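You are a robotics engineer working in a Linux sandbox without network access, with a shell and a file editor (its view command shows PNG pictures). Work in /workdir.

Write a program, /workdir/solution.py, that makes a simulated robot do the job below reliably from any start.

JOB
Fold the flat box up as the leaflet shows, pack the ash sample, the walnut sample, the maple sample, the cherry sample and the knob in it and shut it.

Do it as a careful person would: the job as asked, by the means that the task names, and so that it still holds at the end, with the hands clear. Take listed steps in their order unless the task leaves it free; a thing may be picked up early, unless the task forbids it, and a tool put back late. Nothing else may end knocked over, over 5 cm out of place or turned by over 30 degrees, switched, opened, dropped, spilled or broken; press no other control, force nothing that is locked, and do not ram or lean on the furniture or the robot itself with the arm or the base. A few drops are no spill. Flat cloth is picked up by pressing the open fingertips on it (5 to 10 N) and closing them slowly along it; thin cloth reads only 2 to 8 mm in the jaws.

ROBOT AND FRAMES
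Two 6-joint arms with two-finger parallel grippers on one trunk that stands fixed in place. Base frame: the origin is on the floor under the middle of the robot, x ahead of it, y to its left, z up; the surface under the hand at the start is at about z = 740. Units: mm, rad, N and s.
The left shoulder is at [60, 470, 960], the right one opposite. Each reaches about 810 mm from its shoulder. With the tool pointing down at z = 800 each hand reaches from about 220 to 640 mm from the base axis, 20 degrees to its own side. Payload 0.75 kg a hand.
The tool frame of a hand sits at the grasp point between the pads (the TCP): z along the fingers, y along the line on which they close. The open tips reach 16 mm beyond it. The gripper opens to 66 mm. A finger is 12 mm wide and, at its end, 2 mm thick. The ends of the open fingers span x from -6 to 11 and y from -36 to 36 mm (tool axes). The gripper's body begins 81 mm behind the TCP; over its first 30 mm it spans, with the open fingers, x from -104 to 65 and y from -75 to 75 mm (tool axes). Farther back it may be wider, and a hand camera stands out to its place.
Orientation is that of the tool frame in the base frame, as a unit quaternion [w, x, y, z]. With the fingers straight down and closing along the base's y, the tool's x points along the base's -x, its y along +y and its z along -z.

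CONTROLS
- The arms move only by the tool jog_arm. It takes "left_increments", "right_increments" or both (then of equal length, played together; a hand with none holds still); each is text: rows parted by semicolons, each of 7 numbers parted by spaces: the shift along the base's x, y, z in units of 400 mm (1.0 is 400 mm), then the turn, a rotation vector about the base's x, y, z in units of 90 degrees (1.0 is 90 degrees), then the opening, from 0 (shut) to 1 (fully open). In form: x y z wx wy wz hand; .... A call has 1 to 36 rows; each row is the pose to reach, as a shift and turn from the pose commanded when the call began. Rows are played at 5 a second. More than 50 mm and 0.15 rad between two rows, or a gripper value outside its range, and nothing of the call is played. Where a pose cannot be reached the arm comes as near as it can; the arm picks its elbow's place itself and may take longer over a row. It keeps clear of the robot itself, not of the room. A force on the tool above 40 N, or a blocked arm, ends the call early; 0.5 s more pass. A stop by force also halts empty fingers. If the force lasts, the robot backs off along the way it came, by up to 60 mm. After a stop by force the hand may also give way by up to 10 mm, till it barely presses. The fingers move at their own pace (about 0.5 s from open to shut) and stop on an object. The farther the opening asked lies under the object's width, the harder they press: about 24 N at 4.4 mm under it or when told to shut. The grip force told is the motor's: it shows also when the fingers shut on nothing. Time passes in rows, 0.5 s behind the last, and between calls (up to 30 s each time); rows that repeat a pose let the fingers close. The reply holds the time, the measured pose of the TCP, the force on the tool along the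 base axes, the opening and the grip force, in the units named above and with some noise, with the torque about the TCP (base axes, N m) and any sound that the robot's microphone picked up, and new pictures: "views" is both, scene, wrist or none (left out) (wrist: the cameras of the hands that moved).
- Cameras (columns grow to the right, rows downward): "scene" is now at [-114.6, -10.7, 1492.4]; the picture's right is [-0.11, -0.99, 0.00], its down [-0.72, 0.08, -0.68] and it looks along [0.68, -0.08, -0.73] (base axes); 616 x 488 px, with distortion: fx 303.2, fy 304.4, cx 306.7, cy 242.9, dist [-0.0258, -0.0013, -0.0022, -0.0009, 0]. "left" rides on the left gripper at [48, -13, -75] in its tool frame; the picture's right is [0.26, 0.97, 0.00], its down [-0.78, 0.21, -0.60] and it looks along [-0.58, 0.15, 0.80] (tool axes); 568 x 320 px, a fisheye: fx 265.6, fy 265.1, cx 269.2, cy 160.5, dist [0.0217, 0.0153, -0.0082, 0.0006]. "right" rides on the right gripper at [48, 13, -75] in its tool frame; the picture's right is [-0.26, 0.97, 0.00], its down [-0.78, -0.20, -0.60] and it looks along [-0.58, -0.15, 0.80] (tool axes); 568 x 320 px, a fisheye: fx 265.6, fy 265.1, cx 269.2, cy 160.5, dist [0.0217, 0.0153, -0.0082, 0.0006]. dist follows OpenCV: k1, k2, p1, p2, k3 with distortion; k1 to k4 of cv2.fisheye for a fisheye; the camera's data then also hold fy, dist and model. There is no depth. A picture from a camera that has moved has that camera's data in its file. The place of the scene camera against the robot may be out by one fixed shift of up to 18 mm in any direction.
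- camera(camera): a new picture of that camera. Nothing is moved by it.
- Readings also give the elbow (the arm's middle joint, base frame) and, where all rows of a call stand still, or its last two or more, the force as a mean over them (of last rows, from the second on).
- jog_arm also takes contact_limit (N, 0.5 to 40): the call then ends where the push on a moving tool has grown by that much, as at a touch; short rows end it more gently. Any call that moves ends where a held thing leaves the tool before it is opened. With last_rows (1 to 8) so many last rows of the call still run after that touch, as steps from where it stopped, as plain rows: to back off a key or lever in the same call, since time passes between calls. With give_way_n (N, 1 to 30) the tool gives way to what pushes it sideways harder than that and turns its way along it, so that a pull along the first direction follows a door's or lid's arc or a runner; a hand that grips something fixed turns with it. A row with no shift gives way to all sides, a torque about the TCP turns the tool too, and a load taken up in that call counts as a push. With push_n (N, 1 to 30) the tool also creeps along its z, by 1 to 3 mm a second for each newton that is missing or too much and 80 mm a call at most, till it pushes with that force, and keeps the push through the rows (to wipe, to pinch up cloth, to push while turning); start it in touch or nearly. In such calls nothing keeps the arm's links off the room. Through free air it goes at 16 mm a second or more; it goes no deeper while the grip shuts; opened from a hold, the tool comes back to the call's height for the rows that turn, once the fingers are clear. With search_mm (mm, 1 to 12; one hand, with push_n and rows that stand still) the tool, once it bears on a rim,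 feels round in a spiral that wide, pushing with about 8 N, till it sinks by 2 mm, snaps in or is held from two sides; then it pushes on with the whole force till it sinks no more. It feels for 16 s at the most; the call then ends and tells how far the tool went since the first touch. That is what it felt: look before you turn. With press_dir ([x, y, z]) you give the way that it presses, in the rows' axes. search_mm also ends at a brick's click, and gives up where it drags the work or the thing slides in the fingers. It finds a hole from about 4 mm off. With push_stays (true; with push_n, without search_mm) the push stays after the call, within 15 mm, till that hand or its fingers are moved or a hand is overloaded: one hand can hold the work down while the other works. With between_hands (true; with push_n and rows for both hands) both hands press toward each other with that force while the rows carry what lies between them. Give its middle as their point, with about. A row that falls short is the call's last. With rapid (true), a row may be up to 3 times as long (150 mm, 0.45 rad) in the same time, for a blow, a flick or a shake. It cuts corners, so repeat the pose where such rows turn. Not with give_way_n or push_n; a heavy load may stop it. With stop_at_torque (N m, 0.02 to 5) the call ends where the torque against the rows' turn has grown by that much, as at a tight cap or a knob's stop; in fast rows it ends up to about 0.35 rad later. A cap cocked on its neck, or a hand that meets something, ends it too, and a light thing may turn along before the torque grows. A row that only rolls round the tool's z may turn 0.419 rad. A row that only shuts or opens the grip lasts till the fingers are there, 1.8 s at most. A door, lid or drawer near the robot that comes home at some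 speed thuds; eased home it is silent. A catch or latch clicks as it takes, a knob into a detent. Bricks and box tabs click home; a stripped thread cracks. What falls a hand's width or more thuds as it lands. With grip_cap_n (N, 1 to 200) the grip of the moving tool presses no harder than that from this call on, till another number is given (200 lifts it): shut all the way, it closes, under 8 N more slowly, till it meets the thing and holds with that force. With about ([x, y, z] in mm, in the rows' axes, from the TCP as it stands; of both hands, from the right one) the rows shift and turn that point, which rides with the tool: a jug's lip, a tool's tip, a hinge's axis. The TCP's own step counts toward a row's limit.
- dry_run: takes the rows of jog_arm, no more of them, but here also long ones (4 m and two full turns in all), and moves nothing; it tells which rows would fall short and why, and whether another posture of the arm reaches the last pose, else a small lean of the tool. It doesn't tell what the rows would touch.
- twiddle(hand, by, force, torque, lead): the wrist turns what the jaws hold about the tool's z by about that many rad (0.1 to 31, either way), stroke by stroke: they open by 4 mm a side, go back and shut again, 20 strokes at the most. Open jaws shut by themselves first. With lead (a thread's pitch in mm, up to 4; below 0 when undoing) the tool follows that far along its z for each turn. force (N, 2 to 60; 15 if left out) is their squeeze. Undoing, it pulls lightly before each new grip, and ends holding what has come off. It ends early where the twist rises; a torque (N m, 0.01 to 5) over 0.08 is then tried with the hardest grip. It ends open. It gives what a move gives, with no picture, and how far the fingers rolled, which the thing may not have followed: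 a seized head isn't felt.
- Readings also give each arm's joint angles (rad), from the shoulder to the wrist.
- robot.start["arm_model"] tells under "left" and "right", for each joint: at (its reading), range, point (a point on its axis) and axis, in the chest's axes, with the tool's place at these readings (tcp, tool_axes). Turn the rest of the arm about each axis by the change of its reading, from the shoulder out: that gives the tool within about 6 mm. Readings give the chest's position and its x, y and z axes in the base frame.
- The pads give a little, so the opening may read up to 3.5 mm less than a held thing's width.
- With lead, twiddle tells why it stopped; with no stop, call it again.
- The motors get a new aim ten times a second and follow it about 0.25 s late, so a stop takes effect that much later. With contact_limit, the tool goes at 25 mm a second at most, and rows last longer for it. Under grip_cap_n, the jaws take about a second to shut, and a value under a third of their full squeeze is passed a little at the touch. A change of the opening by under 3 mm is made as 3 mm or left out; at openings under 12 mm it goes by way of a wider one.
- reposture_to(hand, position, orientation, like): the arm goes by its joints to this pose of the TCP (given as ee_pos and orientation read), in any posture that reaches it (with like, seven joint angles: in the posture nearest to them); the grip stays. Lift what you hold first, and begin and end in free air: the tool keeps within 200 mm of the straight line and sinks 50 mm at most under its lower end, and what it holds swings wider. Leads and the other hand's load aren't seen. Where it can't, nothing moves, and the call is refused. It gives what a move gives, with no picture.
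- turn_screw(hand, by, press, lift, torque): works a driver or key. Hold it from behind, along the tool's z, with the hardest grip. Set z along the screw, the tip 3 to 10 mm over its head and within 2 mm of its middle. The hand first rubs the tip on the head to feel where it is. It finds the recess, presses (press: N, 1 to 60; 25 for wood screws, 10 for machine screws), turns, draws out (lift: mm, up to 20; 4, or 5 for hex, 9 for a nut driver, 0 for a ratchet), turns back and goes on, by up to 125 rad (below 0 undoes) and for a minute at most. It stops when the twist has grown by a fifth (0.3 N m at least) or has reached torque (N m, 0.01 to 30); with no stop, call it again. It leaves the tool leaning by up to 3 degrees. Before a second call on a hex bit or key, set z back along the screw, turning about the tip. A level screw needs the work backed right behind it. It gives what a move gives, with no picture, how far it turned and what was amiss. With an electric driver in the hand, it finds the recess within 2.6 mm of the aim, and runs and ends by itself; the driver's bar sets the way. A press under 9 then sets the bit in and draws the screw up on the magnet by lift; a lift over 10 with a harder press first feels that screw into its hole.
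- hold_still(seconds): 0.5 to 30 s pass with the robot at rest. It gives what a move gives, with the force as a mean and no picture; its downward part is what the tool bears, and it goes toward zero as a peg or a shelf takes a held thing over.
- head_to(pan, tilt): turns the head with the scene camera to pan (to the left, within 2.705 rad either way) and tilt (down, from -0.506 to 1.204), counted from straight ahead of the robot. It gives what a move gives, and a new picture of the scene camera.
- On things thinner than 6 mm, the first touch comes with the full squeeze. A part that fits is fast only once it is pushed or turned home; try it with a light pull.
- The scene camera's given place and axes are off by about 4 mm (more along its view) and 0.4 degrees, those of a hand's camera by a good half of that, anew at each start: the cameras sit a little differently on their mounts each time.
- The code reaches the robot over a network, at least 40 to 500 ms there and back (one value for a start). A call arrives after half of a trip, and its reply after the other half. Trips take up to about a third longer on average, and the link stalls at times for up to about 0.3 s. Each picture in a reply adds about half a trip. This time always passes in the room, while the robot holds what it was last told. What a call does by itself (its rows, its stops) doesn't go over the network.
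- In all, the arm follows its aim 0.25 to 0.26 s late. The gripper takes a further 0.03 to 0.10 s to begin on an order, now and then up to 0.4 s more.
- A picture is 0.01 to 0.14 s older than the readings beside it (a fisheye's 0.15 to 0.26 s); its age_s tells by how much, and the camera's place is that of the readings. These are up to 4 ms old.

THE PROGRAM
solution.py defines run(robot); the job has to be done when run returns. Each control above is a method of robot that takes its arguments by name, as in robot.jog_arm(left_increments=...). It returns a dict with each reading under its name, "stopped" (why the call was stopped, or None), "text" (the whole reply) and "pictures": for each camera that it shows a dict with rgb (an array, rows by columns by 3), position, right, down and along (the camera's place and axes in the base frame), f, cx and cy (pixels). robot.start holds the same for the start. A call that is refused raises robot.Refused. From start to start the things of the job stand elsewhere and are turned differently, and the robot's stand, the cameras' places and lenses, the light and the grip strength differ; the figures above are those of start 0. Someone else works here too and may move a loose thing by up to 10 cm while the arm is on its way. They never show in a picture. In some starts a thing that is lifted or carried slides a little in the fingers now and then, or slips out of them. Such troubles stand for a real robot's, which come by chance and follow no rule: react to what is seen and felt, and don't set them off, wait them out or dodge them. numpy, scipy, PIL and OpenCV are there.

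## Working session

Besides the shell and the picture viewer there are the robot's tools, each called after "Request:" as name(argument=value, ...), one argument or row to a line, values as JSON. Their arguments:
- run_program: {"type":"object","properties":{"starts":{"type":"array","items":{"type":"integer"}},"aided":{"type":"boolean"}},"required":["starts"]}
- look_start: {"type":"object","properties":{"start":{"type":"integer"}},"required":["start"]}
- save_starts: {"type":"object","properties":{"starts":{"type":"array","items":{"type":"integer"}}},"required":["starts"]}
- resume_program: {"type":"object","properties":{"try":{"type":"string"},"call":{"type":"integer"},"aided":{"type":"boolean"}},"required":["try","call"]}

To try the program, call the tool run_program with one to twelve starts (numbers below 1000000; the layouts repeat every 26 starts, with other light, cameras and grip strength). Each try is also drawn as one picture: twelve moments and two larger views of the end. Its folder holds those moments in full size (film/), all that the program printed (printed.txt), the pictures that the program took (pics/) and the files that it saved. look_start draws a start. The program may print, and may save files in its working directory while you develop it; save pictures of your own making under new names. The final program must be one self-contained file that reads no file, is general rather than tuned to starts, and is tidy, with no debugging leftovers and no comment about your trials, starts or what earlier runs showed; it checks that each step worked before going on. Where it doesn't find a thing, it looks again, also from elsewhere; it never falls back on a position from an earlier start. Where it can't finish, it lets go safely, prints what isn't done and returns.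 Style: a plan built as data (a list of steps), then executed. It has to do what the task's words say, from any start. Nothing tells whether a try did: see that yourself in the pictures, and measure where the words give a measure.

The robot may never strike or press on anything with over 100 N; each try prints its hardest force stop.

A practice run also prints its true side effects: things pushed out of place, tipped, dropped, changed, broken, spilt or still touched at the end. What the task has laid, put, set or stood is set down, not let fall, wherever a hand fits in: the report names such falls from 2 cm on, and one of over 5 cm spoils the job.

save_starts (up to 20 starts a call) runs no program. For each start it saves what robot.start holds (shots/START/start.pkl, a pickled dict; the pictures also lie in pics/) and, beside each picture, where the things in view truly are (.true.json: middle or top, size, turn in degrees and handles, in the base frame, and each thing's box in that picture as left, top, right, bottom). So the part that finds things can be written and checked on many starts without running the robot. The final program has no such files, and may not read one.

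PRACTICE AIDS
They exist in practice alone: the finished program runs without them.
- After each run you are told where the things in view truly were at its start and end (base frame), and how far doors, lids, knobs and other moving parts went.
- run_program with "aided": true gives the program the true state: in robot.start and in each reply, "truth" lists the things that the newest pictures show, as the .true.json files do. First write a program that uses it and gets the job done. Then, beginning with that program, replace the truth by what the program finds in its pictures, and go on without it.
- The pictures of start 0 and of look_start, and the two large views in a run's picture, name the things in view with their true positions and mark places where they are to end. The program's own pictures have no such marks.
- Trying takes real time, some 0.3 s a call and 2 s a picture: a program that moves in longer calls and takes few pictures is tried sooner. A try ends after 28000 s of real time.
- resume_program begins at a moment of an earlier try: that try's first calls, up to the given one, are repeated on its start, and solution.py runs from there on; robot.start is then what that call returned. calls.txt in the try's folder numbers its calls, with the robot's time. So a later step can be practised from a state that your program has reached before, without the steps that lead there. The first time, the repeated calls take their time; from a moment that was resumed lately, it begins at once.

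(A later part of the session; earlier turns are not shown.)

```bash
cd /workdir && cat src/p3.py
```

```text
# ---------------------------------------------------------------- seeing

SCENE_DOUBT = np.repeat([10, 0.007], 3)     # shift and turn of the scene camera


class View:
    """A picture with the place of its camera, balanced by the table's colour in all pictures
    that this camera has taken."""

    def __init__(self, picture, hand, errors, whites):
        self.lens, self.hand = picture, hand
        self.errors = hand.errors if hand else errors
        self.told = (np.array(picture["position"], float),
                     np.column_stack([picture[axis] for axis in ("right", "down", "along")]))
        if hand:
            self.q = hand.measured
            tcp, axes = forward(hand.name, self.q)
            self.told = (self.told[0] - tcp) @ axes, axes.T @ self.told[1]
        self.slack = np.zeros(6)
        self.slack_doubt = np.repeat([0.8, 0.003] if hand else [1.2, 0.0005], 3)
        self.place()
        rgb = cv2.GaussianBlur(picture["rgb"].astype(np.float32), (0, 0), 0.7)
        whites.append(self.white(rgb))
        self.rgb = rgb / np.median(whites, axis=0).astype(np.float32)

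    def place(self):
        """Works out the camera's pose from the known errors, and this picture's own slack."""
        errors, (eye, axes) = self.errors, self.told
        eye, axes = eye + errors[-6:-3], spin(errors[-3:]) @ axes
        if self.hand:
            tcp, tool = true_pose(self.hand.name, self.q, errors)
            eye, axes = tcp + tool @ eye, tool @ axes
        self.eye, self.axes = eye - axes @ self.slack[:3], axes @ spin(-self.slack[3:])

    def on_table(self, rays):
        """Which rays end on the free part of the table."""
        x, y, _ = (self.eye + rays * ((TABLE - self.eye[2]) / np.minimum(rays[:, 2:], -1e-3))).T
        return (np.abs(x - 465) < 175) & (np.abs(y + 150) < 500)

    def white(self, rgb):
        pixels = np.mgrid[0:rgb.shape[1]:4, 0:rgb.shape[0]:4].reshape(2, -1).T
        pixels = pixels[self.on_table(self.rays(pixels))]
        colours = np.vstack([rgb[pixels[:, 1], pixels[:, 0]], [1, 1, 1]])
        level = np.percentile(colours[:, 2], 97)
        white = colours[colours[:, 2] >= 0.76 * level]
        unclipped = white[white.max(1) < 250]
        white = unclipped if len(unclipped) > 30 else white
        return np.median(white / white[:, 2:], axis=0) * level

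    def pixels(self, points):
        """Where points in the camera's own axes show."""
        (x, y, z), k = np.moveaxis(points, -1, 0), self.lens["dist"]
        if self.lens["model"] == "fisheye":
            radius = np.hypot(x, y) + 1e-9
            angle = np.minimum(np.arctan2(radius, z), 1.6)
            scale = angle * np.polyval([*k[3::-1], 1], angle ** 2) / radius
            a, b = x * scale, y * scale
        else:
            x, y = x / np.maximum(z, 1), y / np.maximum(z, 1)
            r2 = x * x + y * y
            scale = 1 + r2 * (k[0] + r2 * k[1])
            a = x * scale + 2 * k[2] * x * y + k[3] * (r2 + 2 * x * x)
            b = y * scale + 2 * k[3] * x * y + k[2] * (r2 + 2 * y * y)
        return np.stack([a * self.lens["f"] + self.lens["cx"],
                         b * self.lens["fy"] + self.lens["cy"]], axis=-1)

    def project(self, points):
        return self.pixels((points - self.eye) @ self.axes)

    def rays(self, pixels):
        lens = self.lens
        if len(pixels) == 0:
            return np.zeros((0, 3))
        matrix = np.array([[lens["f"], 0, lens["cx"]], [0, lens["fy"], lens["cy"]], [0, 0, 1]])
        undistort = cv2.fisheye.undistortPoints if lens["model"] == "fisheye" else cv2.undistortPoints
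        flat = undistort(np.array(pixels, float).reshape(-1, 1, 2), matrix, np.array(lens["dist"]))
        return np.c_[flat[:, 0], np.ones(len(flat))] @ self.axes.T

    def inside(self, pixels, margin=0):
        return ((pixels >= margin) & (pixels < np.array(self.rgb.shape[1::-1]) - 1 - margin)).all(-1)

    def evidence(self, body):
        """A map that is 1 where the body's material shows, -1 on the table, and 0 on the arms."""
        return np.subtract(*classify(self.rgb, body.warmth), dtype=np.float32)

    def sample(self, image, points):
        pixels = self.project(points)
        inside = self.inside(pixels)
        index = np.rint(pixels * inside[..., None]).astype(int)
        return image[index[..., 1], index[..., 0]] * inside


def classify(rgb, warmth):
    """Which balanced colours are card or wood, and which are the table."""
    red, blue = rgb[..., 0], rgb[..., 2]
    warm = (red - blue) / (red + blue + 0.02)
    return (warm > warmth) & (red > 0.17), (np.abs(warm) < 0.7 * warmth) & (blue > 0.42)


def edges(view, body, reach):
    """Looks for the body's silhouette up to reach pixels from where it should be.

    Returns the rim points that were found, their pixels, the silhouette's normals there, and
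    the number of points at which the picture plainly disagrees."""
    points, along = body.rims()
    pixels = view.project(points)
    normals = unit((view.project(points + along) - pixels)[:, ::-1] * [1, -1])
    index = np.nonzero(view.inside(pixels, 4))[0]

    def covered(offset):
        return body.hit(view.eye, view.rays(pixels[index] + normals[index] * offset))

    ahead, behind = covered(0.2), covered(-0.2)
    normals[index[ahead]] *= -1
    index = index[ahead != behind]
    index = index[~covered(4) & covered(-3)]
    pixels, normals = pixels[index], normals[index]
    if len(index) == 0:
        return index, pixels, normals, 0
    offsets = np.arange(-reach - 3, reach + 3.1, 0.5)
    lines = (pixels[:, None] + normals[:, None] * offsets[:, None]).astype(np.float32)
    colours = cv2.remap(view.rgb, lines[..., 0], lines[..., 1], cv2.INTER_LINEAR)
    material, table = classify(colours, body.warmth)
    tint = colours[..., 0] - colours[..., 2]
    drop = tint[:, 4:-8] - tint[:, 8:-4]
    before, here, after = drop[:, :-2], drop[:, 1:-1], drop[:, 2:]
    valid = (here >= before) & (here > after) & material[:, 2:-12] & table[:, 13:-1]
    best = np.argmax(here * valid / (1 + (offsets[7:-7] / reach) ** 2), axis=1)
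    row = np.arange(len(index))
    found = valid[row, best] & (here[row, best] > 0.02)
    bulge = np.minimum(before - 2 * here + after, -1e-9)[row, best]
    shift = offsets[7:-7][best] + 0.25 * (before - after)[row, best] / bulge
    beyond = view.on_table(view.rays(lines[:, -1]))
    wrong = ~found & (table[:, :6].all(1) | material[:, -6:].all(1) & beyond)
    return index[found], (pixels + normals * shift[:, None])[found], normals[found], wrong.sum()


def adjust(views, body, unknowns, reaches):
    """Fits the body's silhouette to the pictures.

    An unknown is an array or dict, a key into it, and how far its value may be off. Returns how
    many points of each picture agree with the result, and how many disagree."""
    start = np.array([store[key] for store, key, _ in unknowns], float)
    doubt = np.concatenate([[u[2] for u in unknowns]] + [view.slack_doubt for view in views])
    count = len(unknowns)

    def in_cameras(found):
        points = body.rims()[0]
        for view in views:
            view.place()
        return np.vstack([(points[f[0]] - view.eye) @ view.axes for view, f in zip(views, found)])

    for reach in reaches:
        found = [edges(view, body, reach if view.hand else min(reach, 2 + reach / 4)) for view in views]
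        points = in_cameras(found)
        parts = np.split(np.arange(len(points)), np.cumsum([len(f[0]) for f in found])[:-1])
        miss, slopes = np.zeros(len(points)), np.zeros((len(points), 3))
        matrix = np.zeros((len(points), len(doubt)))
        for k, (view, part, (_, pixels, normals, _)) in enumerate(zip(views, parts, found)):
            across = [((view.pixels(points[part] + step) - pixels) * normals).sum(1)
                      for step in (0, X, Y, Z)]
            miss[part], slopes[part] = across[0], np.transpose(across[1:] - across[0])
            matrix[part, count + 6 * k:count + 6 * k + 6] = np.c_[
                slopes[part], np.cross(points[part], slopes[part])] * view.slack_doubt
        for k, (store, key, spread) in enumerate(unknowns):
            store[key] += spread / 100
            matrix[:, k] = ((in_cameras(found) - points) * slopes).sum(1) * 100
            store[key] -= spread / 100
        now = np.concatenate([[store[key] for store, key, _ in unknowns] - start]
                             + [view.slack for view in views]) / doubt
        step = np.zeros(len(doubt))
        for scale in np.geomspace(reach / 2, max(0.5, reach / 8), 6):
            weighted = matrix.T / (1 + ((miss + matrix @ step) / scale) ** 2) / (scale + 0.5) ** 2
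            step = -np.linalg.solve(weighted @ matrix + np.eye(len(step)), weighted @ miss + now)
        miss, step = miss + matrix @ step, step * doubt
        for (store, key, _), change in zip(unknowns, step):
            store[key] += change
        for view, change in zip(views, step[count:].reshape(-1, 6)):
            view.slack += change
            view.place()
    agree = np.array([(np.abs(miss[part]) < 1.2).sum() for part in parts])
    return agree, np.array([len(part) + f[3] for part, f in zip(parts, found)]) - agree


def pose_unknowns(body, shift=15, yaw=6):
    return [(body.pose, 0, shift), (body.pose, 1, shift), (body.pose, 2, yaw)]


def search(views, body, spans, step, yaws, hide=()):
    """Moves the body to the pose on a grid that fits the pictures best; returns its score.

    Small things must also have table around them, and what is in hide does not count."""
    points = body.local(body.surface())
    points = points[::len(points) // 200 + 1]
    weights = np.full(len(points), 1 / len(points))
    if isinstance(body, Thing):
        points = np.vstack([points, body.ring])
        weights = np.r_[weights, np.full(len(body.ring), -1 / len(body.ring))] / 2
    grid = np.array(np.meshgrid(*[np.arange(lo, hi + 1, step) for lo, hi in spans], body.floor))
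    grid = grid.reshape(3, -1).T
    scores = np.zeros((len(yaws), len(grid)))
    for view in views:
        image = view.evidence(body)
        for other in hide:
            pixels = np.argwhere(image > 0)
            image[tuple(pixels[other.hit(view.eye, view.rays(pixels[:, ::-1]))].T)] = -1
        for score, yaw in zip(scores, yaws):
            score += view.sample(image, grid[:, None] + points @ about(Z, yaw).T) @ weights
    k, n = np.unravel_index(scores.argmax(), scores.shape)
    body.pose[:] = *grid[n, :2], yaws[k]
    return scores[k, n] / len(views)


def around(body, shift):
    return [(value - shift, value + shift) for value in body.pose[:2]]


def align(view, box):
    """Turns and shifts an uncalibrated hand camera till the blank shows where it should.
    Returns whether it then does."""
    points = box.surface()[::3]
    image = cv2.GaussianBlur(view.evidence(box), (0, 0), 2)
    rim = box.rims()[0][::4]
    ring = rim + unit(rim - box.at(0, -80, 1.5)) * 20
    ring = ring[~np.any([box.hit(point + Z * 50, -Z[None]) for point in ring], axis=1)]
    tcp = true_pose(view.hand.name, view.q, view.errors)[0]
    best = np.zeros(3)
    for size in (0.035, 0.012):
        twists = best + size * (np.indices((7, 7, 7)).reshape(3, -1).T - 3)
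        turns = Rotation.from_rotvec(-twists).as_matrix().transpose(0, 2, 1)
        on, off = [view.sample(image, tcp + (p - tcp) @ turns).mean(1) for p in (points, ring)]
        best = twists[(on - off / 2 - norm(twists) / 5).argmax()]
    view.slack[3:] = -best @ view.axes
    view.slack[:3] = -np.cross(best, view.eye - tcp) @ view.axes
    view.place()
    usual, view.slack_doubt = view.slack_doubt, np.repeat([10, 0.05], 3)
    agree, disagree = adjust([view], box, [], (24, 12, 6, 3))
    view.slack_doubt = usual
    return agree[0] > 50 + 2 * disagree[0]


def hinge_angle(views, box, panel, angles):
    """Of the angles that explain the pictures best, the one nearest to the expected angle."""
    expected = box.angles[panel]
    carried = [panel]
    for name, (parent, *_) in PANELS.items():
        if parent in carried:
            carried.append(name)
    scores = np.zeros(len(angles))
    for view in views:
        image = view.evidence(box)
        image[::2] *= view.hand is None
        stride = 3 if view.hand else 1
        pixels = np.argwhere(image[::stride, ::stride]) * stride
        rays = view.rays(pixels[:, ::-1])
        reach = box.at(0, -80) - view.eye
        near = norm(np.cross(unit(rays), reach)) < 320
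        rays, values = rays[near], image[tuple(pixels[near].T)]
        free = ~box.hit(view.eye, rays, set(PANELS) - set(carried))
        for k, box.angles[panel] in enumerate(angles):
            scores[k] += values[free] @ box.hit(view.eye, rays[free], carried)
    good = np.array(angles)[scores >= scores.max() - 0.2 * np.ptp(scores) - 8]
    box.angles[panel] = float(np.clip(expected, good.min(), good.max()))
    return box.angles[panel]
```

```bash
cd /workdir && cat src/p1.py src/p2.py
```

```text
"""Fold a flat mailer box, pack four wood samples and a knob in it, and shut it.

The program finds the blank, calibrates both arms against its outline, clears a place to work,
and then runs PLAN. Card springs back, so every crease that has to stand is bent well past its
angle. Each step looks first, checks its result, and is tried again after a setback.

Lengths are in mm, forces in N, joint angles in rad and all other angles in degrees. The box has
its own axes: u across it, away from the robot, and v from the lid toward the front wall.
"""
import re
from collections import namedtuple

import cv2
import numpy as np
from scipy.spatial import cKDTree
from scipy.spatial.transform import Rotation

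X, Y, Z = np.eye(3)
NO_FORCE = np.zeros(3)
TABLE = 740.0


class Setback(Exception):
    """A step did not go as planned."""


# ---------------------------------------------------------------- geometry

def sin(angle):
    return np.sin(np.radians(angle))


def cos(angle):
    return np.cos(np.radians(angle))


def heading(v):
    return np.degrees(np.arctan2(v[1], v[0]))


def wrap(angle, period=360):
    return (angle + period / 2) % period - period / 2


def norm(v):
    return np.linalg.norm(v, axis=-1)


def unit(v):
    return v / np.maximum(norm(v), 1e-9)[..., None]


def spin(vector):
    """The matrix of a rotation vector in rad."""
    return cv2.Rodrigues(np.array(vector, float))[0]


def about(axis, angle):
    return spin(axis * np.radians(angle))


def turn(end, start):
    """The rotation vector that takes one orientation to another."""
    return Rotation.from_matrix(end @ start.T).as_rotvec()


def frame(fingers, closing):
    """The tool's axes from the way its fingers point and the line on which they close."""
    z = unit(fingers)
    y = unit(closing - z * (closing @ z))
    return np.column_stack([np.cross(y, z), y, z])


def pointing(azimuth, tilt=0, roll=0):
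    """A tool whose fingers point toward an azimuth, tilted from straight down."""
    return about(Z, azimuth) @ about(Y, 180 - tilt) @ about(Z, roll)


def leaning(closing, side, tilt, toe=0, roll=1):
    """A tool that leans to one side; toe turns its tips toward the closing direction."""
    z = -Z * cos(tilt) - side * sin(tilt)
    return frame(z * cos(toe) + closing * sin(toe), roll * (closing * cos(toe) - z * sin(toe)))


def raised(outward, angle):
    """The way along a panel that lay flat toward outward and has been raised by an angle."""
    return outward * cos(angle) + Z * sin(angle)


# ---------------------------------------------------------------- the things

def mirrored(half):
    return half + [(-u, v) for u, v in half[::-1]]


def box_layout():
    """Each panel of the blank: its parent, a point on its crease, its outward way, its outline."""
    panels = {
        "base": (None, None, None, mirrored([(91.5, 91.5), (91.5, -91.5)])),
        "front wall": ("base", (0, 91.5), (0, 1), mirrored([(90, 142.5), (90, 91.5)])),
        "wall top": ("front wall", (0, 142.5), (0, 1), mirrored([(89, 150), (89, 142.5)])),
        "inner wall": ("wall top", (0, 150), (0, 1), mirrored([(86.1, 198.5), (88.5, 150)])),
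        "back wall": ("base", (0, -91.5), (0, -1), mirrored([(90, -91.5), (90, -142.8)])),
        "lid": ("back wall", (0, -142.8), (0, -1), mirrored([(87, -142.8), (87, -316)])),
        "flap": ("lid", (0, -316), (0, -1), mirrored([(81.5, -316), (70, -357.8)]))}
    side = [(91.5, 88.3), (142.5, 88.3), (142.5, -88.3), (91.5, -88.3)]
    ear = [(95.5, 88.3), (95.5, 147.8), (130.4, 147.8), (140.5, 127.5), (140.5, 88.3)]
    wing = [(87, -147.2), (104.4, -157.3), (116.6, -172.1), (129.3, -196.2), (129.3, -292.2),
            (87, -314.5)]
    tab = [(33, 198.5), (33, 201.5), (67, 201.5), (67, 198.5)]
    for name, s in (("near", -1), ("far", 1)):
        panels[f"{name} side"] = ("base", (91.5 * s, 0), (s, 0), np.multiply(side, (s, 1)))
        panels[f"{name} wing"] = ("lid", (87 * s, 0), (s, 0), np.multiply(wing, (s, 1)))
        panels[f"{name} tab"] = ("inner wall", (0, 198.5), (0, 1), np.multiply(tab, (s, 1)))
        for end, t in (("front", 1), ("back", -1)):
            panels[f"{name} {end} ear"] = (f"{name} side", (0, 88.3 * t), (0, t),
                                           np.multiply(ear, (s, t)))
    return panels


PANELS = box_layout()


class Prism:
    """A convex outline with a thickness, with points along its rims and over its top."""

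    def __init__(self, outline, thickness, spacing):
        corners = np.array(outline, float)
        sides = np.roll(corners, -1, axis=0) - corners
        normals = unit(sides[:, ::-1] * [1, -1])
        normals *= np.sign(((corners - corners.mean(0)) * normals).sum(1))[:, None]
        half = thickness / 2
        self.normals = np.vstack([np.c_[normals, np.zeros(len(corners))], Z, -Z])
        self.offsets = np.r_[(corners * normals).sum(1), half, half]
        rim = [(*(corner + side * (k + 0.5) / n), z, *unit(side), 0)
               for corner, side in zip(corners, sides)
               for n in [max(1, int(norm(side) / spacing))] for k in range(n) for z in (half, -half)]
        self.rim, self.along = np.hsplit(np.array(rim), 2)
        axes = [np.arange(lo + spacing / 2, hi, spacing * 2) for lo, hi in
                zip(corners.min(0), corners.max(0))]
        grid = np.array([(u, v, half) for u in axes[0] for v in axes[1]]).reshape(-1, 3)
        self.top = grid[(grid @ self.normals[:-2].T < self.offsets[:-2]).all(1)]

    def hit(self, origin, rays):
        """Which rays, in the prism's own axes, pass through it."""
        slope = rays @ self.normals.T + 1e-12
        depth = (self.offsets - self.normals @ origin) / slope
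        entry = np.where(slope < 0, depth, 0).max(1)
        return np.maximum(entry, 0) < np.where(slope > 0, depth, np.inf).min(1)


class Body:
    """Prisms that lie on the table at a pose: x, y and yaw."""
    warmth = 0.11

    def __init__(self, name, prisms=None):
        self.name, self.prisms = name, prisms
        self.pose, self.floor = np.zeros(3), TABLE

    @property
    def axes(self):
        return about(Z, self.pose[2])

    def at(self, u, v, height=0):
        return np.array([*self.pose[:2], self.floor]) + self.axes @ [u, v, height]

    def local(self, point):
        return (point - self.at(0, 0)) @ self.axes

    def hit(self, origin, rays, names=None):
        hit = np.zeros(len(rays), bool)
        for name, (axes, shift) in self.places().items():
            if names is None or name in names:
                hit |= self.prisms[name].hit((origin - shift) @ axes, rays @ axes)
        return hit

    def rims(self):
        """Points along all rims, and the way each rim runs there."""
        placed = [(self.prisms[name], *place) for name, place in self.places().items()]
        return (np.vstack([shift + prism.rim @ axes.T for prism, axes, shift in placed]),
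                np.vstack([prism.along @ axes.T for prism, axes, shift in placed]))

    def surface(self):
        return np.vstack([shift + self.prisms[name].top @ axes.T
                          for name, (axes, shift) in self.places().items()])


class Box(Body):
    def __init__(self):
        super().__init__("box", {name: Prism(panel[3], 3, 6) for name, panel in PANELS.items()})
        self.angles = dict.fromkeys(PANELS, 0.0)

    def places(self):
        places = {"base": (self.axes, self.at(0, 0, 1.5))}
        for name, (parent, crease, outward, _) in PANELS.items():
            if parent:
                axes, shift = places[parent]
                fold = about(np.array([outward[1], -outward[0], 0.0]), self.angles[name])
                crease = np.array([*crease, 0.0])
                places[name] = (axes @ fold, shift + axes @ (crease - fold @ crease))
        return places


class Thing(Body):
    """A sample or the knob, in tiers of length, width, bottom and top. Its u axis is its long
    way; the fingers close across that."""
    warmth = 0.05

    def __init__(self, name, tiers):
        self.tiers = tiers
        self.seen = self.sent = self.packed = False     # sent: it has been carried toward the box
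        length, self.width, _, self.height = tiers[-1]
        self.round = length == self.width
        super().__init__(name, {k: Prism(self.outline(*tier[:2]), tier[3] - tier[2], 3)
                                for k, tier in enumerate(tiers)})
        self.ring = Prism(self.outline(length + 22, self.width + 22), 0, 6).rim[::2] + Z * self.height / 2

    def outline(self, length, width):
        if self.round:
            return [(width / 2 * cos(a), width / 2 * sin(a)) for a in range(0, 360, 15)]
        return mirrored([(length / 2, width / 2), (length / 2, -width / 2)])

    def places(self):
        return {k: (self.axes, self.at(0, 0, (tier[2] + tier[3]) / 2)) for k, tier in enumerate(self.tiers)}
# ---------------------------------------------------------------- the arms

SIDE = {"left": 1, "right": -1}
LOWEST = np.array([-3.054, -1.815, 0.035, -3.054, -1.832, -3.054])
HIGHEST = np.array([3.054, 1.221, 3.106, 3.054, 2.199, 3.054])
UPPER_ARM, FOREARM, HAND = np.array([59.5, 0, 300]), 300.0, 199.8
TIP = np.array([2.5, 0, 16])
STIFFNESS = np.array([65, 265, 227, 15, 72, 10])        # of the joints, N m / rad
LAG = np.array([5.5, 11, 7.5, 3, 2, 4.5]) / 1000        # behind a command, from friction
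SAG = np.array([0, -17, -9, 0, -3, 0]) / 1000           # command that offsets the arm's weight
FULL_GAP = 66

# How far off the readings may be: joint offsets, a shift and a turn in the base frame, and the
# shift and turn of the hand's camera on its mount.
ARM_DOUBT = np.repeat([0.02, 0.04, 8, 0.012, 2.5, 0.004], 3)


def shoulder(name):
    return np.array([60, 470 * SIDE[name], 960.0])


def forward(name, q):
    """The TCP and the tool's axes at joint angles q."""
    s = -SIDE[name]
    axes = spin(Z * s * q[0]) @ spin(Y * q[1])
    elbow = shoulder(name) + axes @ UPPER_ARM
    axes = axes @ spin(Y * q[2])
    wrist = elbow + axes[:, 2] * FOREARM
    axes = axes @ spin(Z * s * q[3]) @ spin(Y * q[4]) @ spin(Z * s * q[5])
    return wrist + axes[:, 2] * HAND, axes


def inverse(name, tcp, axes):
    """Joint angles for a pose, with the wrist bent down; None beyond the arm's reach."""
    s = -SIDE[name]
    w = tcp - HAND * axes[:, 2] - shoulder(name)
    upper, offset = norm(UPPER_ARM), np.arctan2(UPPER_ARM[0], UPPER_ARM[2])
    c = (w @ w - upper ** 2 - FOREARM ** 2) / (2 * upper * FOREARM)
    if abs(c) > 1:
        return None
    waist, bend = np.arctan2(w[1], w[0]), np.arccos(c)
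    lift = (np.arctan2(norm(w[:2]), w[2]) - offset
            - np.arctan2(FOREARM * np.sin(bend), upper + FOREARM * c))
    m = (spin(Z * waist) @ spin(Y * (lift + bend + offset))).T @ axes
    return np.array([s * waist, lift, bend + offset, s * np.arctan2(m[1, 2], m[0, 2]),
                     np.arccos(np.clip(m[2, 2], -1, 1)), s * np.arctan2(m[2, 1], -m[2, 0])])


def true_pose(name, q, errors):
    tcp, axes = forward(name, q + errors[:6])
    return tcp + errors[6:9], spin(errors[9:12]) @ axes


def jacobian(place, q):
    return np.array([place(q + step) - place(q) for step in np.eye(6) * 1e-4]).T * 1e4


def block(*spans):
    """Points on the faces of a block."""
    ticks = [np.linspace(lo, hi, int(np.ceil((hi - lo) / 12)) + 1) for lo, hi in spans]
    points = np.array(np.meshgrid(*ticks)).reshape(3, -1).T
    return points[np.any([np.isin(points[:, i], spans[i]) for i in range(3)], axis=0)]


GRIPPER = np.vstack([block((-25, 25), (-75, 75), (-119, -72)),
                     block((25, 65), (-30, 30), (-105, -72)),
                     block((-104, -25), (-28, 28), (-150, -100)),
                     block((-35, 35), (-35, 35), (-200, -119))])
FINGER = np.array([(x, y, 16 - d) for d in (0, 4, 9, 16, 24, 34, 46, 60, 74, 88)
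                   for x in np.linspace(-2.5 - min(d, 50) * 0.49, 7.5 + min(d, 60) * 0.22, 3)
                   for y in (0, 2 + min(d, 50) * 0.49)])

Row = namedtuple("Row", "tcp axes gap q")


class Hand:
    """Queues rows for one arm. Its targets are true places of the fingertips: between them
    (finger 0), or at the inner face of one finger (1 or -1, along the tool's y). Places,
    orientations and forces are given in the axes of the body that the hand works on."""

    def __init__(self, name, reply, body):
        self.name, self.body, self.errors = name, body, np.zeros(18)
        self.rows, self.sag, self.lag = [], SAG.copy(), np.zeros(6)
        self.read(reply)
        self.q, self.gap, self.force = self.measured, self.width, NO_FORCE
        self.command = forward(name, self.q)

    def read(self, reply):
        q = np.delete(np.array(reply[f"{self.name}_joint angles"]), 2)
        miss = reply[f"{self.name}_ee_pos"] - forward(self.name, q)[0]
        self.measured = q + np.linalg.pinv(jacobian(lambda a: forward(self.name, a)[0], q)) @ miss
        self.width = reply[f"{self.name}_finger_gap"]

    def pose(self, q, finger=0, gap=0):
        tcp, axes = true_pose(self.name, q, self.errors)
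        return self.body.local(tcp + axes @ (TIP + Y * finger * gap / 2)), self.body.axes.T @ axes

    def aim(self, finger=0):
        return self.pose(self.q, finger, self.gap)

    def now(self, finger=0):
        return self.pose(self.measured, finger, self.width)[0]

    def push(self):
        """The force that the fingertips exert, judged by how far they trail their aim."""
        moves = jacobian(lambda q: self.pose(q)[0], self.q)
        compliance = moves @ (moves / STIFFNESS).T / 1000
        return self.force + np.linalg.solve(compliance, self.aim()[0] - self.now())

    def solve(self, point, axes, finger=0, gap=0):
        point, axes = self.body.at(*point), self.body.axes @ axes
        tcp = point - axes @ (TIP + Y * finger * gap / 2) - self.errors[6:9]
        q = inverse(self.name, tcp, spin(-self.errors[9:12]) @ axes)
        if q is None or ((q - self.errors[:6] - LOWEST) * (HIGHEST - q + self.errors[:6]) < 0).any():
            raise Setback(f"the {self.name} hand cannot reach {point.round()}")
        return q - self.errors[:6]

    def reaches(self, point, axes):
        """Whether the arm takes this pose with room to spare."""
        try:
            q = self.solve(point, axes)
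        except Setback:
            return False
        return q[1] < 1.15 and q[2] > 0.5 and 0.25 < q[4] < 2.1 and np.abs(q[[3, 5]]).max() < 2.9

    def outline(self, q, gap):
        """Points on the gripper, and points along the middle of the arm's links."""
        tcp, axes = true_pose(self.name, q, self.errors)
        finger = FINGER + Y * gap / 2
        root = shoulder(self.name)
        elbow = root + spin(-Z * SIDE[self.name] * q[0]) @ spin(Y * q[1]) @ UPPER_ARM
        links = np.vstack([np.linspace(tcp - HAND * axes[:, 2], elbow, 16),
                           np.linspace(elbow, root, 10)])
        return tcp + np.vstack([finger, finger * [1, -1, 1], GRIPPER]) @ axes.T, links

    def queue(self, q, gap, force, finger=0):
        """One row, commanded so far beyond q that the soft joints exert the force there."""
        self.lag = np.clip(self.lag + (q - self.q) / 0.002, -1, 1)
        self.q, self.gap, self.force = q, gap, force
        command = q + self.sag + LAG * self.lag
        if force.any():
            command += force @ jacobian(lambda a: self.pose(a, finger, gap)[0], q) / STIFFNESS / 1000
        self.rows.append(Row(*forward(self.name, command), gap, q))

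    def line(self, point=None, axes=None, gap=None, force=None, finger=0, step=8, rows=1):
        """Straight to a pose, gap and force; what is left out stays as it is."""
        (point0, axes0), gap0, force0 = self.aim(finger), self.gap, self.force
        shift = np.zeros(3) if point is None else point - point0
        twist = np.zeros(3) if axes is None else turn(axes, axes0)
        gap, force = gap0 if gap is None else gap, force0 if force is None else force
        rows = int(np.ceil(max(rows, norm(shift) / step, norm(twist) * 100 / min(step, 12))))
        for t in np.arange(1, rows + 1) / rows:
            opening = gap0 + (gap - gap0) * t
            q = self.solve(point0 + shift * t, spin(twist * t) @ axes0, finger, opening)
            self.queue(q, opening, force0 + (force - force0) * t, finger)

    def by(self, shift, **how):
        self.line(self.aim()[0] + shift, **how)

    def swing(self, point, axes, gap=None, finger=0):
        """By the joints to a pose."""
        gap = self.gap if gap is None else gap
        self.sweep(self.solve(point, axes, finger, gap), gap)

    def sweep(self, q, gap):
        start = self.q
        poses = [forward(self.name, a) for a in np.linspace(start, q, 11)]
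        rows = max(max(norm(a[0] - b[0]) / 4, norm(turn(a[1], b[1])) / 0.0125)
                   for a, b in zip(poses, poses[1:]))
        for a in np.linspace(start, q, int(max(rows, np.abs(q - start).max() / 0.2)) + 2)[1:]:
            self.queue(a, gap, NO_FORCE)


class Rig:
    """Plays the queued rows of both hands and keeps track of what has been commanded."""

    def __init__(self, robot, body):
        self.robot = robot
        self.hands = [Hand(name, robot.start, body) for name in SIDE]
        self.calls = self.clicks = 0

    def take(self, reply):
        self.calls += 1
        for hand in self.hands:
            hand.read(reply)
        self.clicks += sum(line.count("click") for line in reply["text"].splitlines()
                           if line.startswith("heard"))

    def room(self, rows):
        """The distance between the two arms."""
        (a, links_a), (b, links_b) = [hand.outline(row.q, row.gap)
                                      for hand, row in zip(self.hands, rows)]
        a, links_a = cKDTree(a), cKDTree(links_a)
        return min(a.query(b)[0].min(), a.query(links_b)[0].min() - 40,
                   links_a.query(b)[0].min() - 40, links_a.query(links_b)[0].min() - 80)

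    def play(self, hold=1, settle=False, loaded=False, **options):
        """With settle, the hands end in free air, and learn how far they rest off their aim.
        Card may leave the fingers on the way; a thing that they are loaded with may not."""
        moving = [hand for hand in self.hands if hand.rows]
        queues = [hand.rows or [Row(*hand.command, hand.gap, hand.q)] for hand in self.hands]
        count = max(len(queue) for queue in queues) + hold
        todo = [[queue[min(k, len(queue) - 1)] for queue in queues] for k in range(count)]
        for hand in moving:
            hand.rows = []
        if min(self.room(rows) for rows in todo[::-3]) < 2:
            raise Setback("the arms would meet")
        named = moving
        while todo:
            todo = self.divided(todo)
            part, todo = todo[:36], todo[36:]
            reply = self.send(part, named, options)
            if reply["stopped"]:
                self.yielded()
                if loaded or "held thing" not in reply["stopped"]:
                    raise Setback(reply["stopped"])
                row = int(re.search(r"row (\d+)", reply["stopped"] + " row 1").group(1))
                done = min(row, len(part)) - 1
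                todo, named = [part[done]] + part[done:] + todo, self.hands
        for hand in moving:
            if norm(hand.aim()[0] - hand.now()) > 45:
                raise Setback(f"the {hand.name} hand did not get where it was sent")
            if settle:
                hand.sag += (hand.q - hand.measured) * [0.8, 0.8, 0.8, 0.4, 0.6, 0.4]

    def divided(self, todo):
        """The same path in rows that are short enough for the robot."""
        short, before = [], [hand.command for hand in self.hands]
        for rows in todo:
            steps = [(a[0], a[1], b.tcp - a[0], turn(b.axes, a[1]), b) for a, b in zip(before, rows)]
            n = int(max(max(norm(step[2]) / 48, norm(step[3]) / 0.145) for step in steps)) + 1
            short += [[row._replace(tcp=tcp + shift * k / n, axes=spin(twist * k / n) @ axes)
                       for tcp, axes, shift, twist, row in steps] for k in range(1, n + 1)]
            before = rows
        return short

    def send(self, part, named, options):
        increments = {}
        for hand, rows in zip(self.hands, zip(*part)):
            if hand in named:
                tcp, axes = hand.command
                table = [[*(row.tcp - tcp) / 400, *turn(row.axes, axes) / (np.pi / 2),
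                          np.clip(row.gap / FULL_GAP, 0, 1)] for row in rows]
                increments[f"{hand.name}_increments"] = "; ".join(
                    " ".join(f"{value:.5f}" for value in line) for line in table)
        reply = self.robot.jog_arm(**increments, **options)
        for hand, row in zip(self.hands, part[-1]):
            hand.command = row[:2]
        self.take(reply)
        return reply

    def yielded(self):
        """A stop leaves both arms commanded to where they were, and those in the air sink a little."""
        for hand in self.hands:
            sunk = np.minimum(hand.sag + LAG, 0) * [0, 1, 1, 0, 0, 0] * (hand.force[2] > -8)
            hand.command = forward(hand.name, hand.measured + sunk)

    def home(self):
        """Both arms by their joints to poses clear of the table, which fixes their commands anew."""
        for hand in self.hands:
            tcp, axes = np.array([330, 330 * SIDE[hand.name], 1050.0]), pointing(0)
            q = inverse(hand.name, tcp, axes)
            self.take(self.robot.reposture_to(
                hand=hand.name, position=tcp.tolist(), like=np.insert(q, 2, 0).tolist(),
                orientation=np.roll(Rotation.from_matrix(axes).as_quat(), 1).tolist()))
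            hand.rows, hand.sag, hand.force = [], SAG.copy(), NO_FORCE
            hand.command, hand.q = (tcp, axes), q - SAG
```

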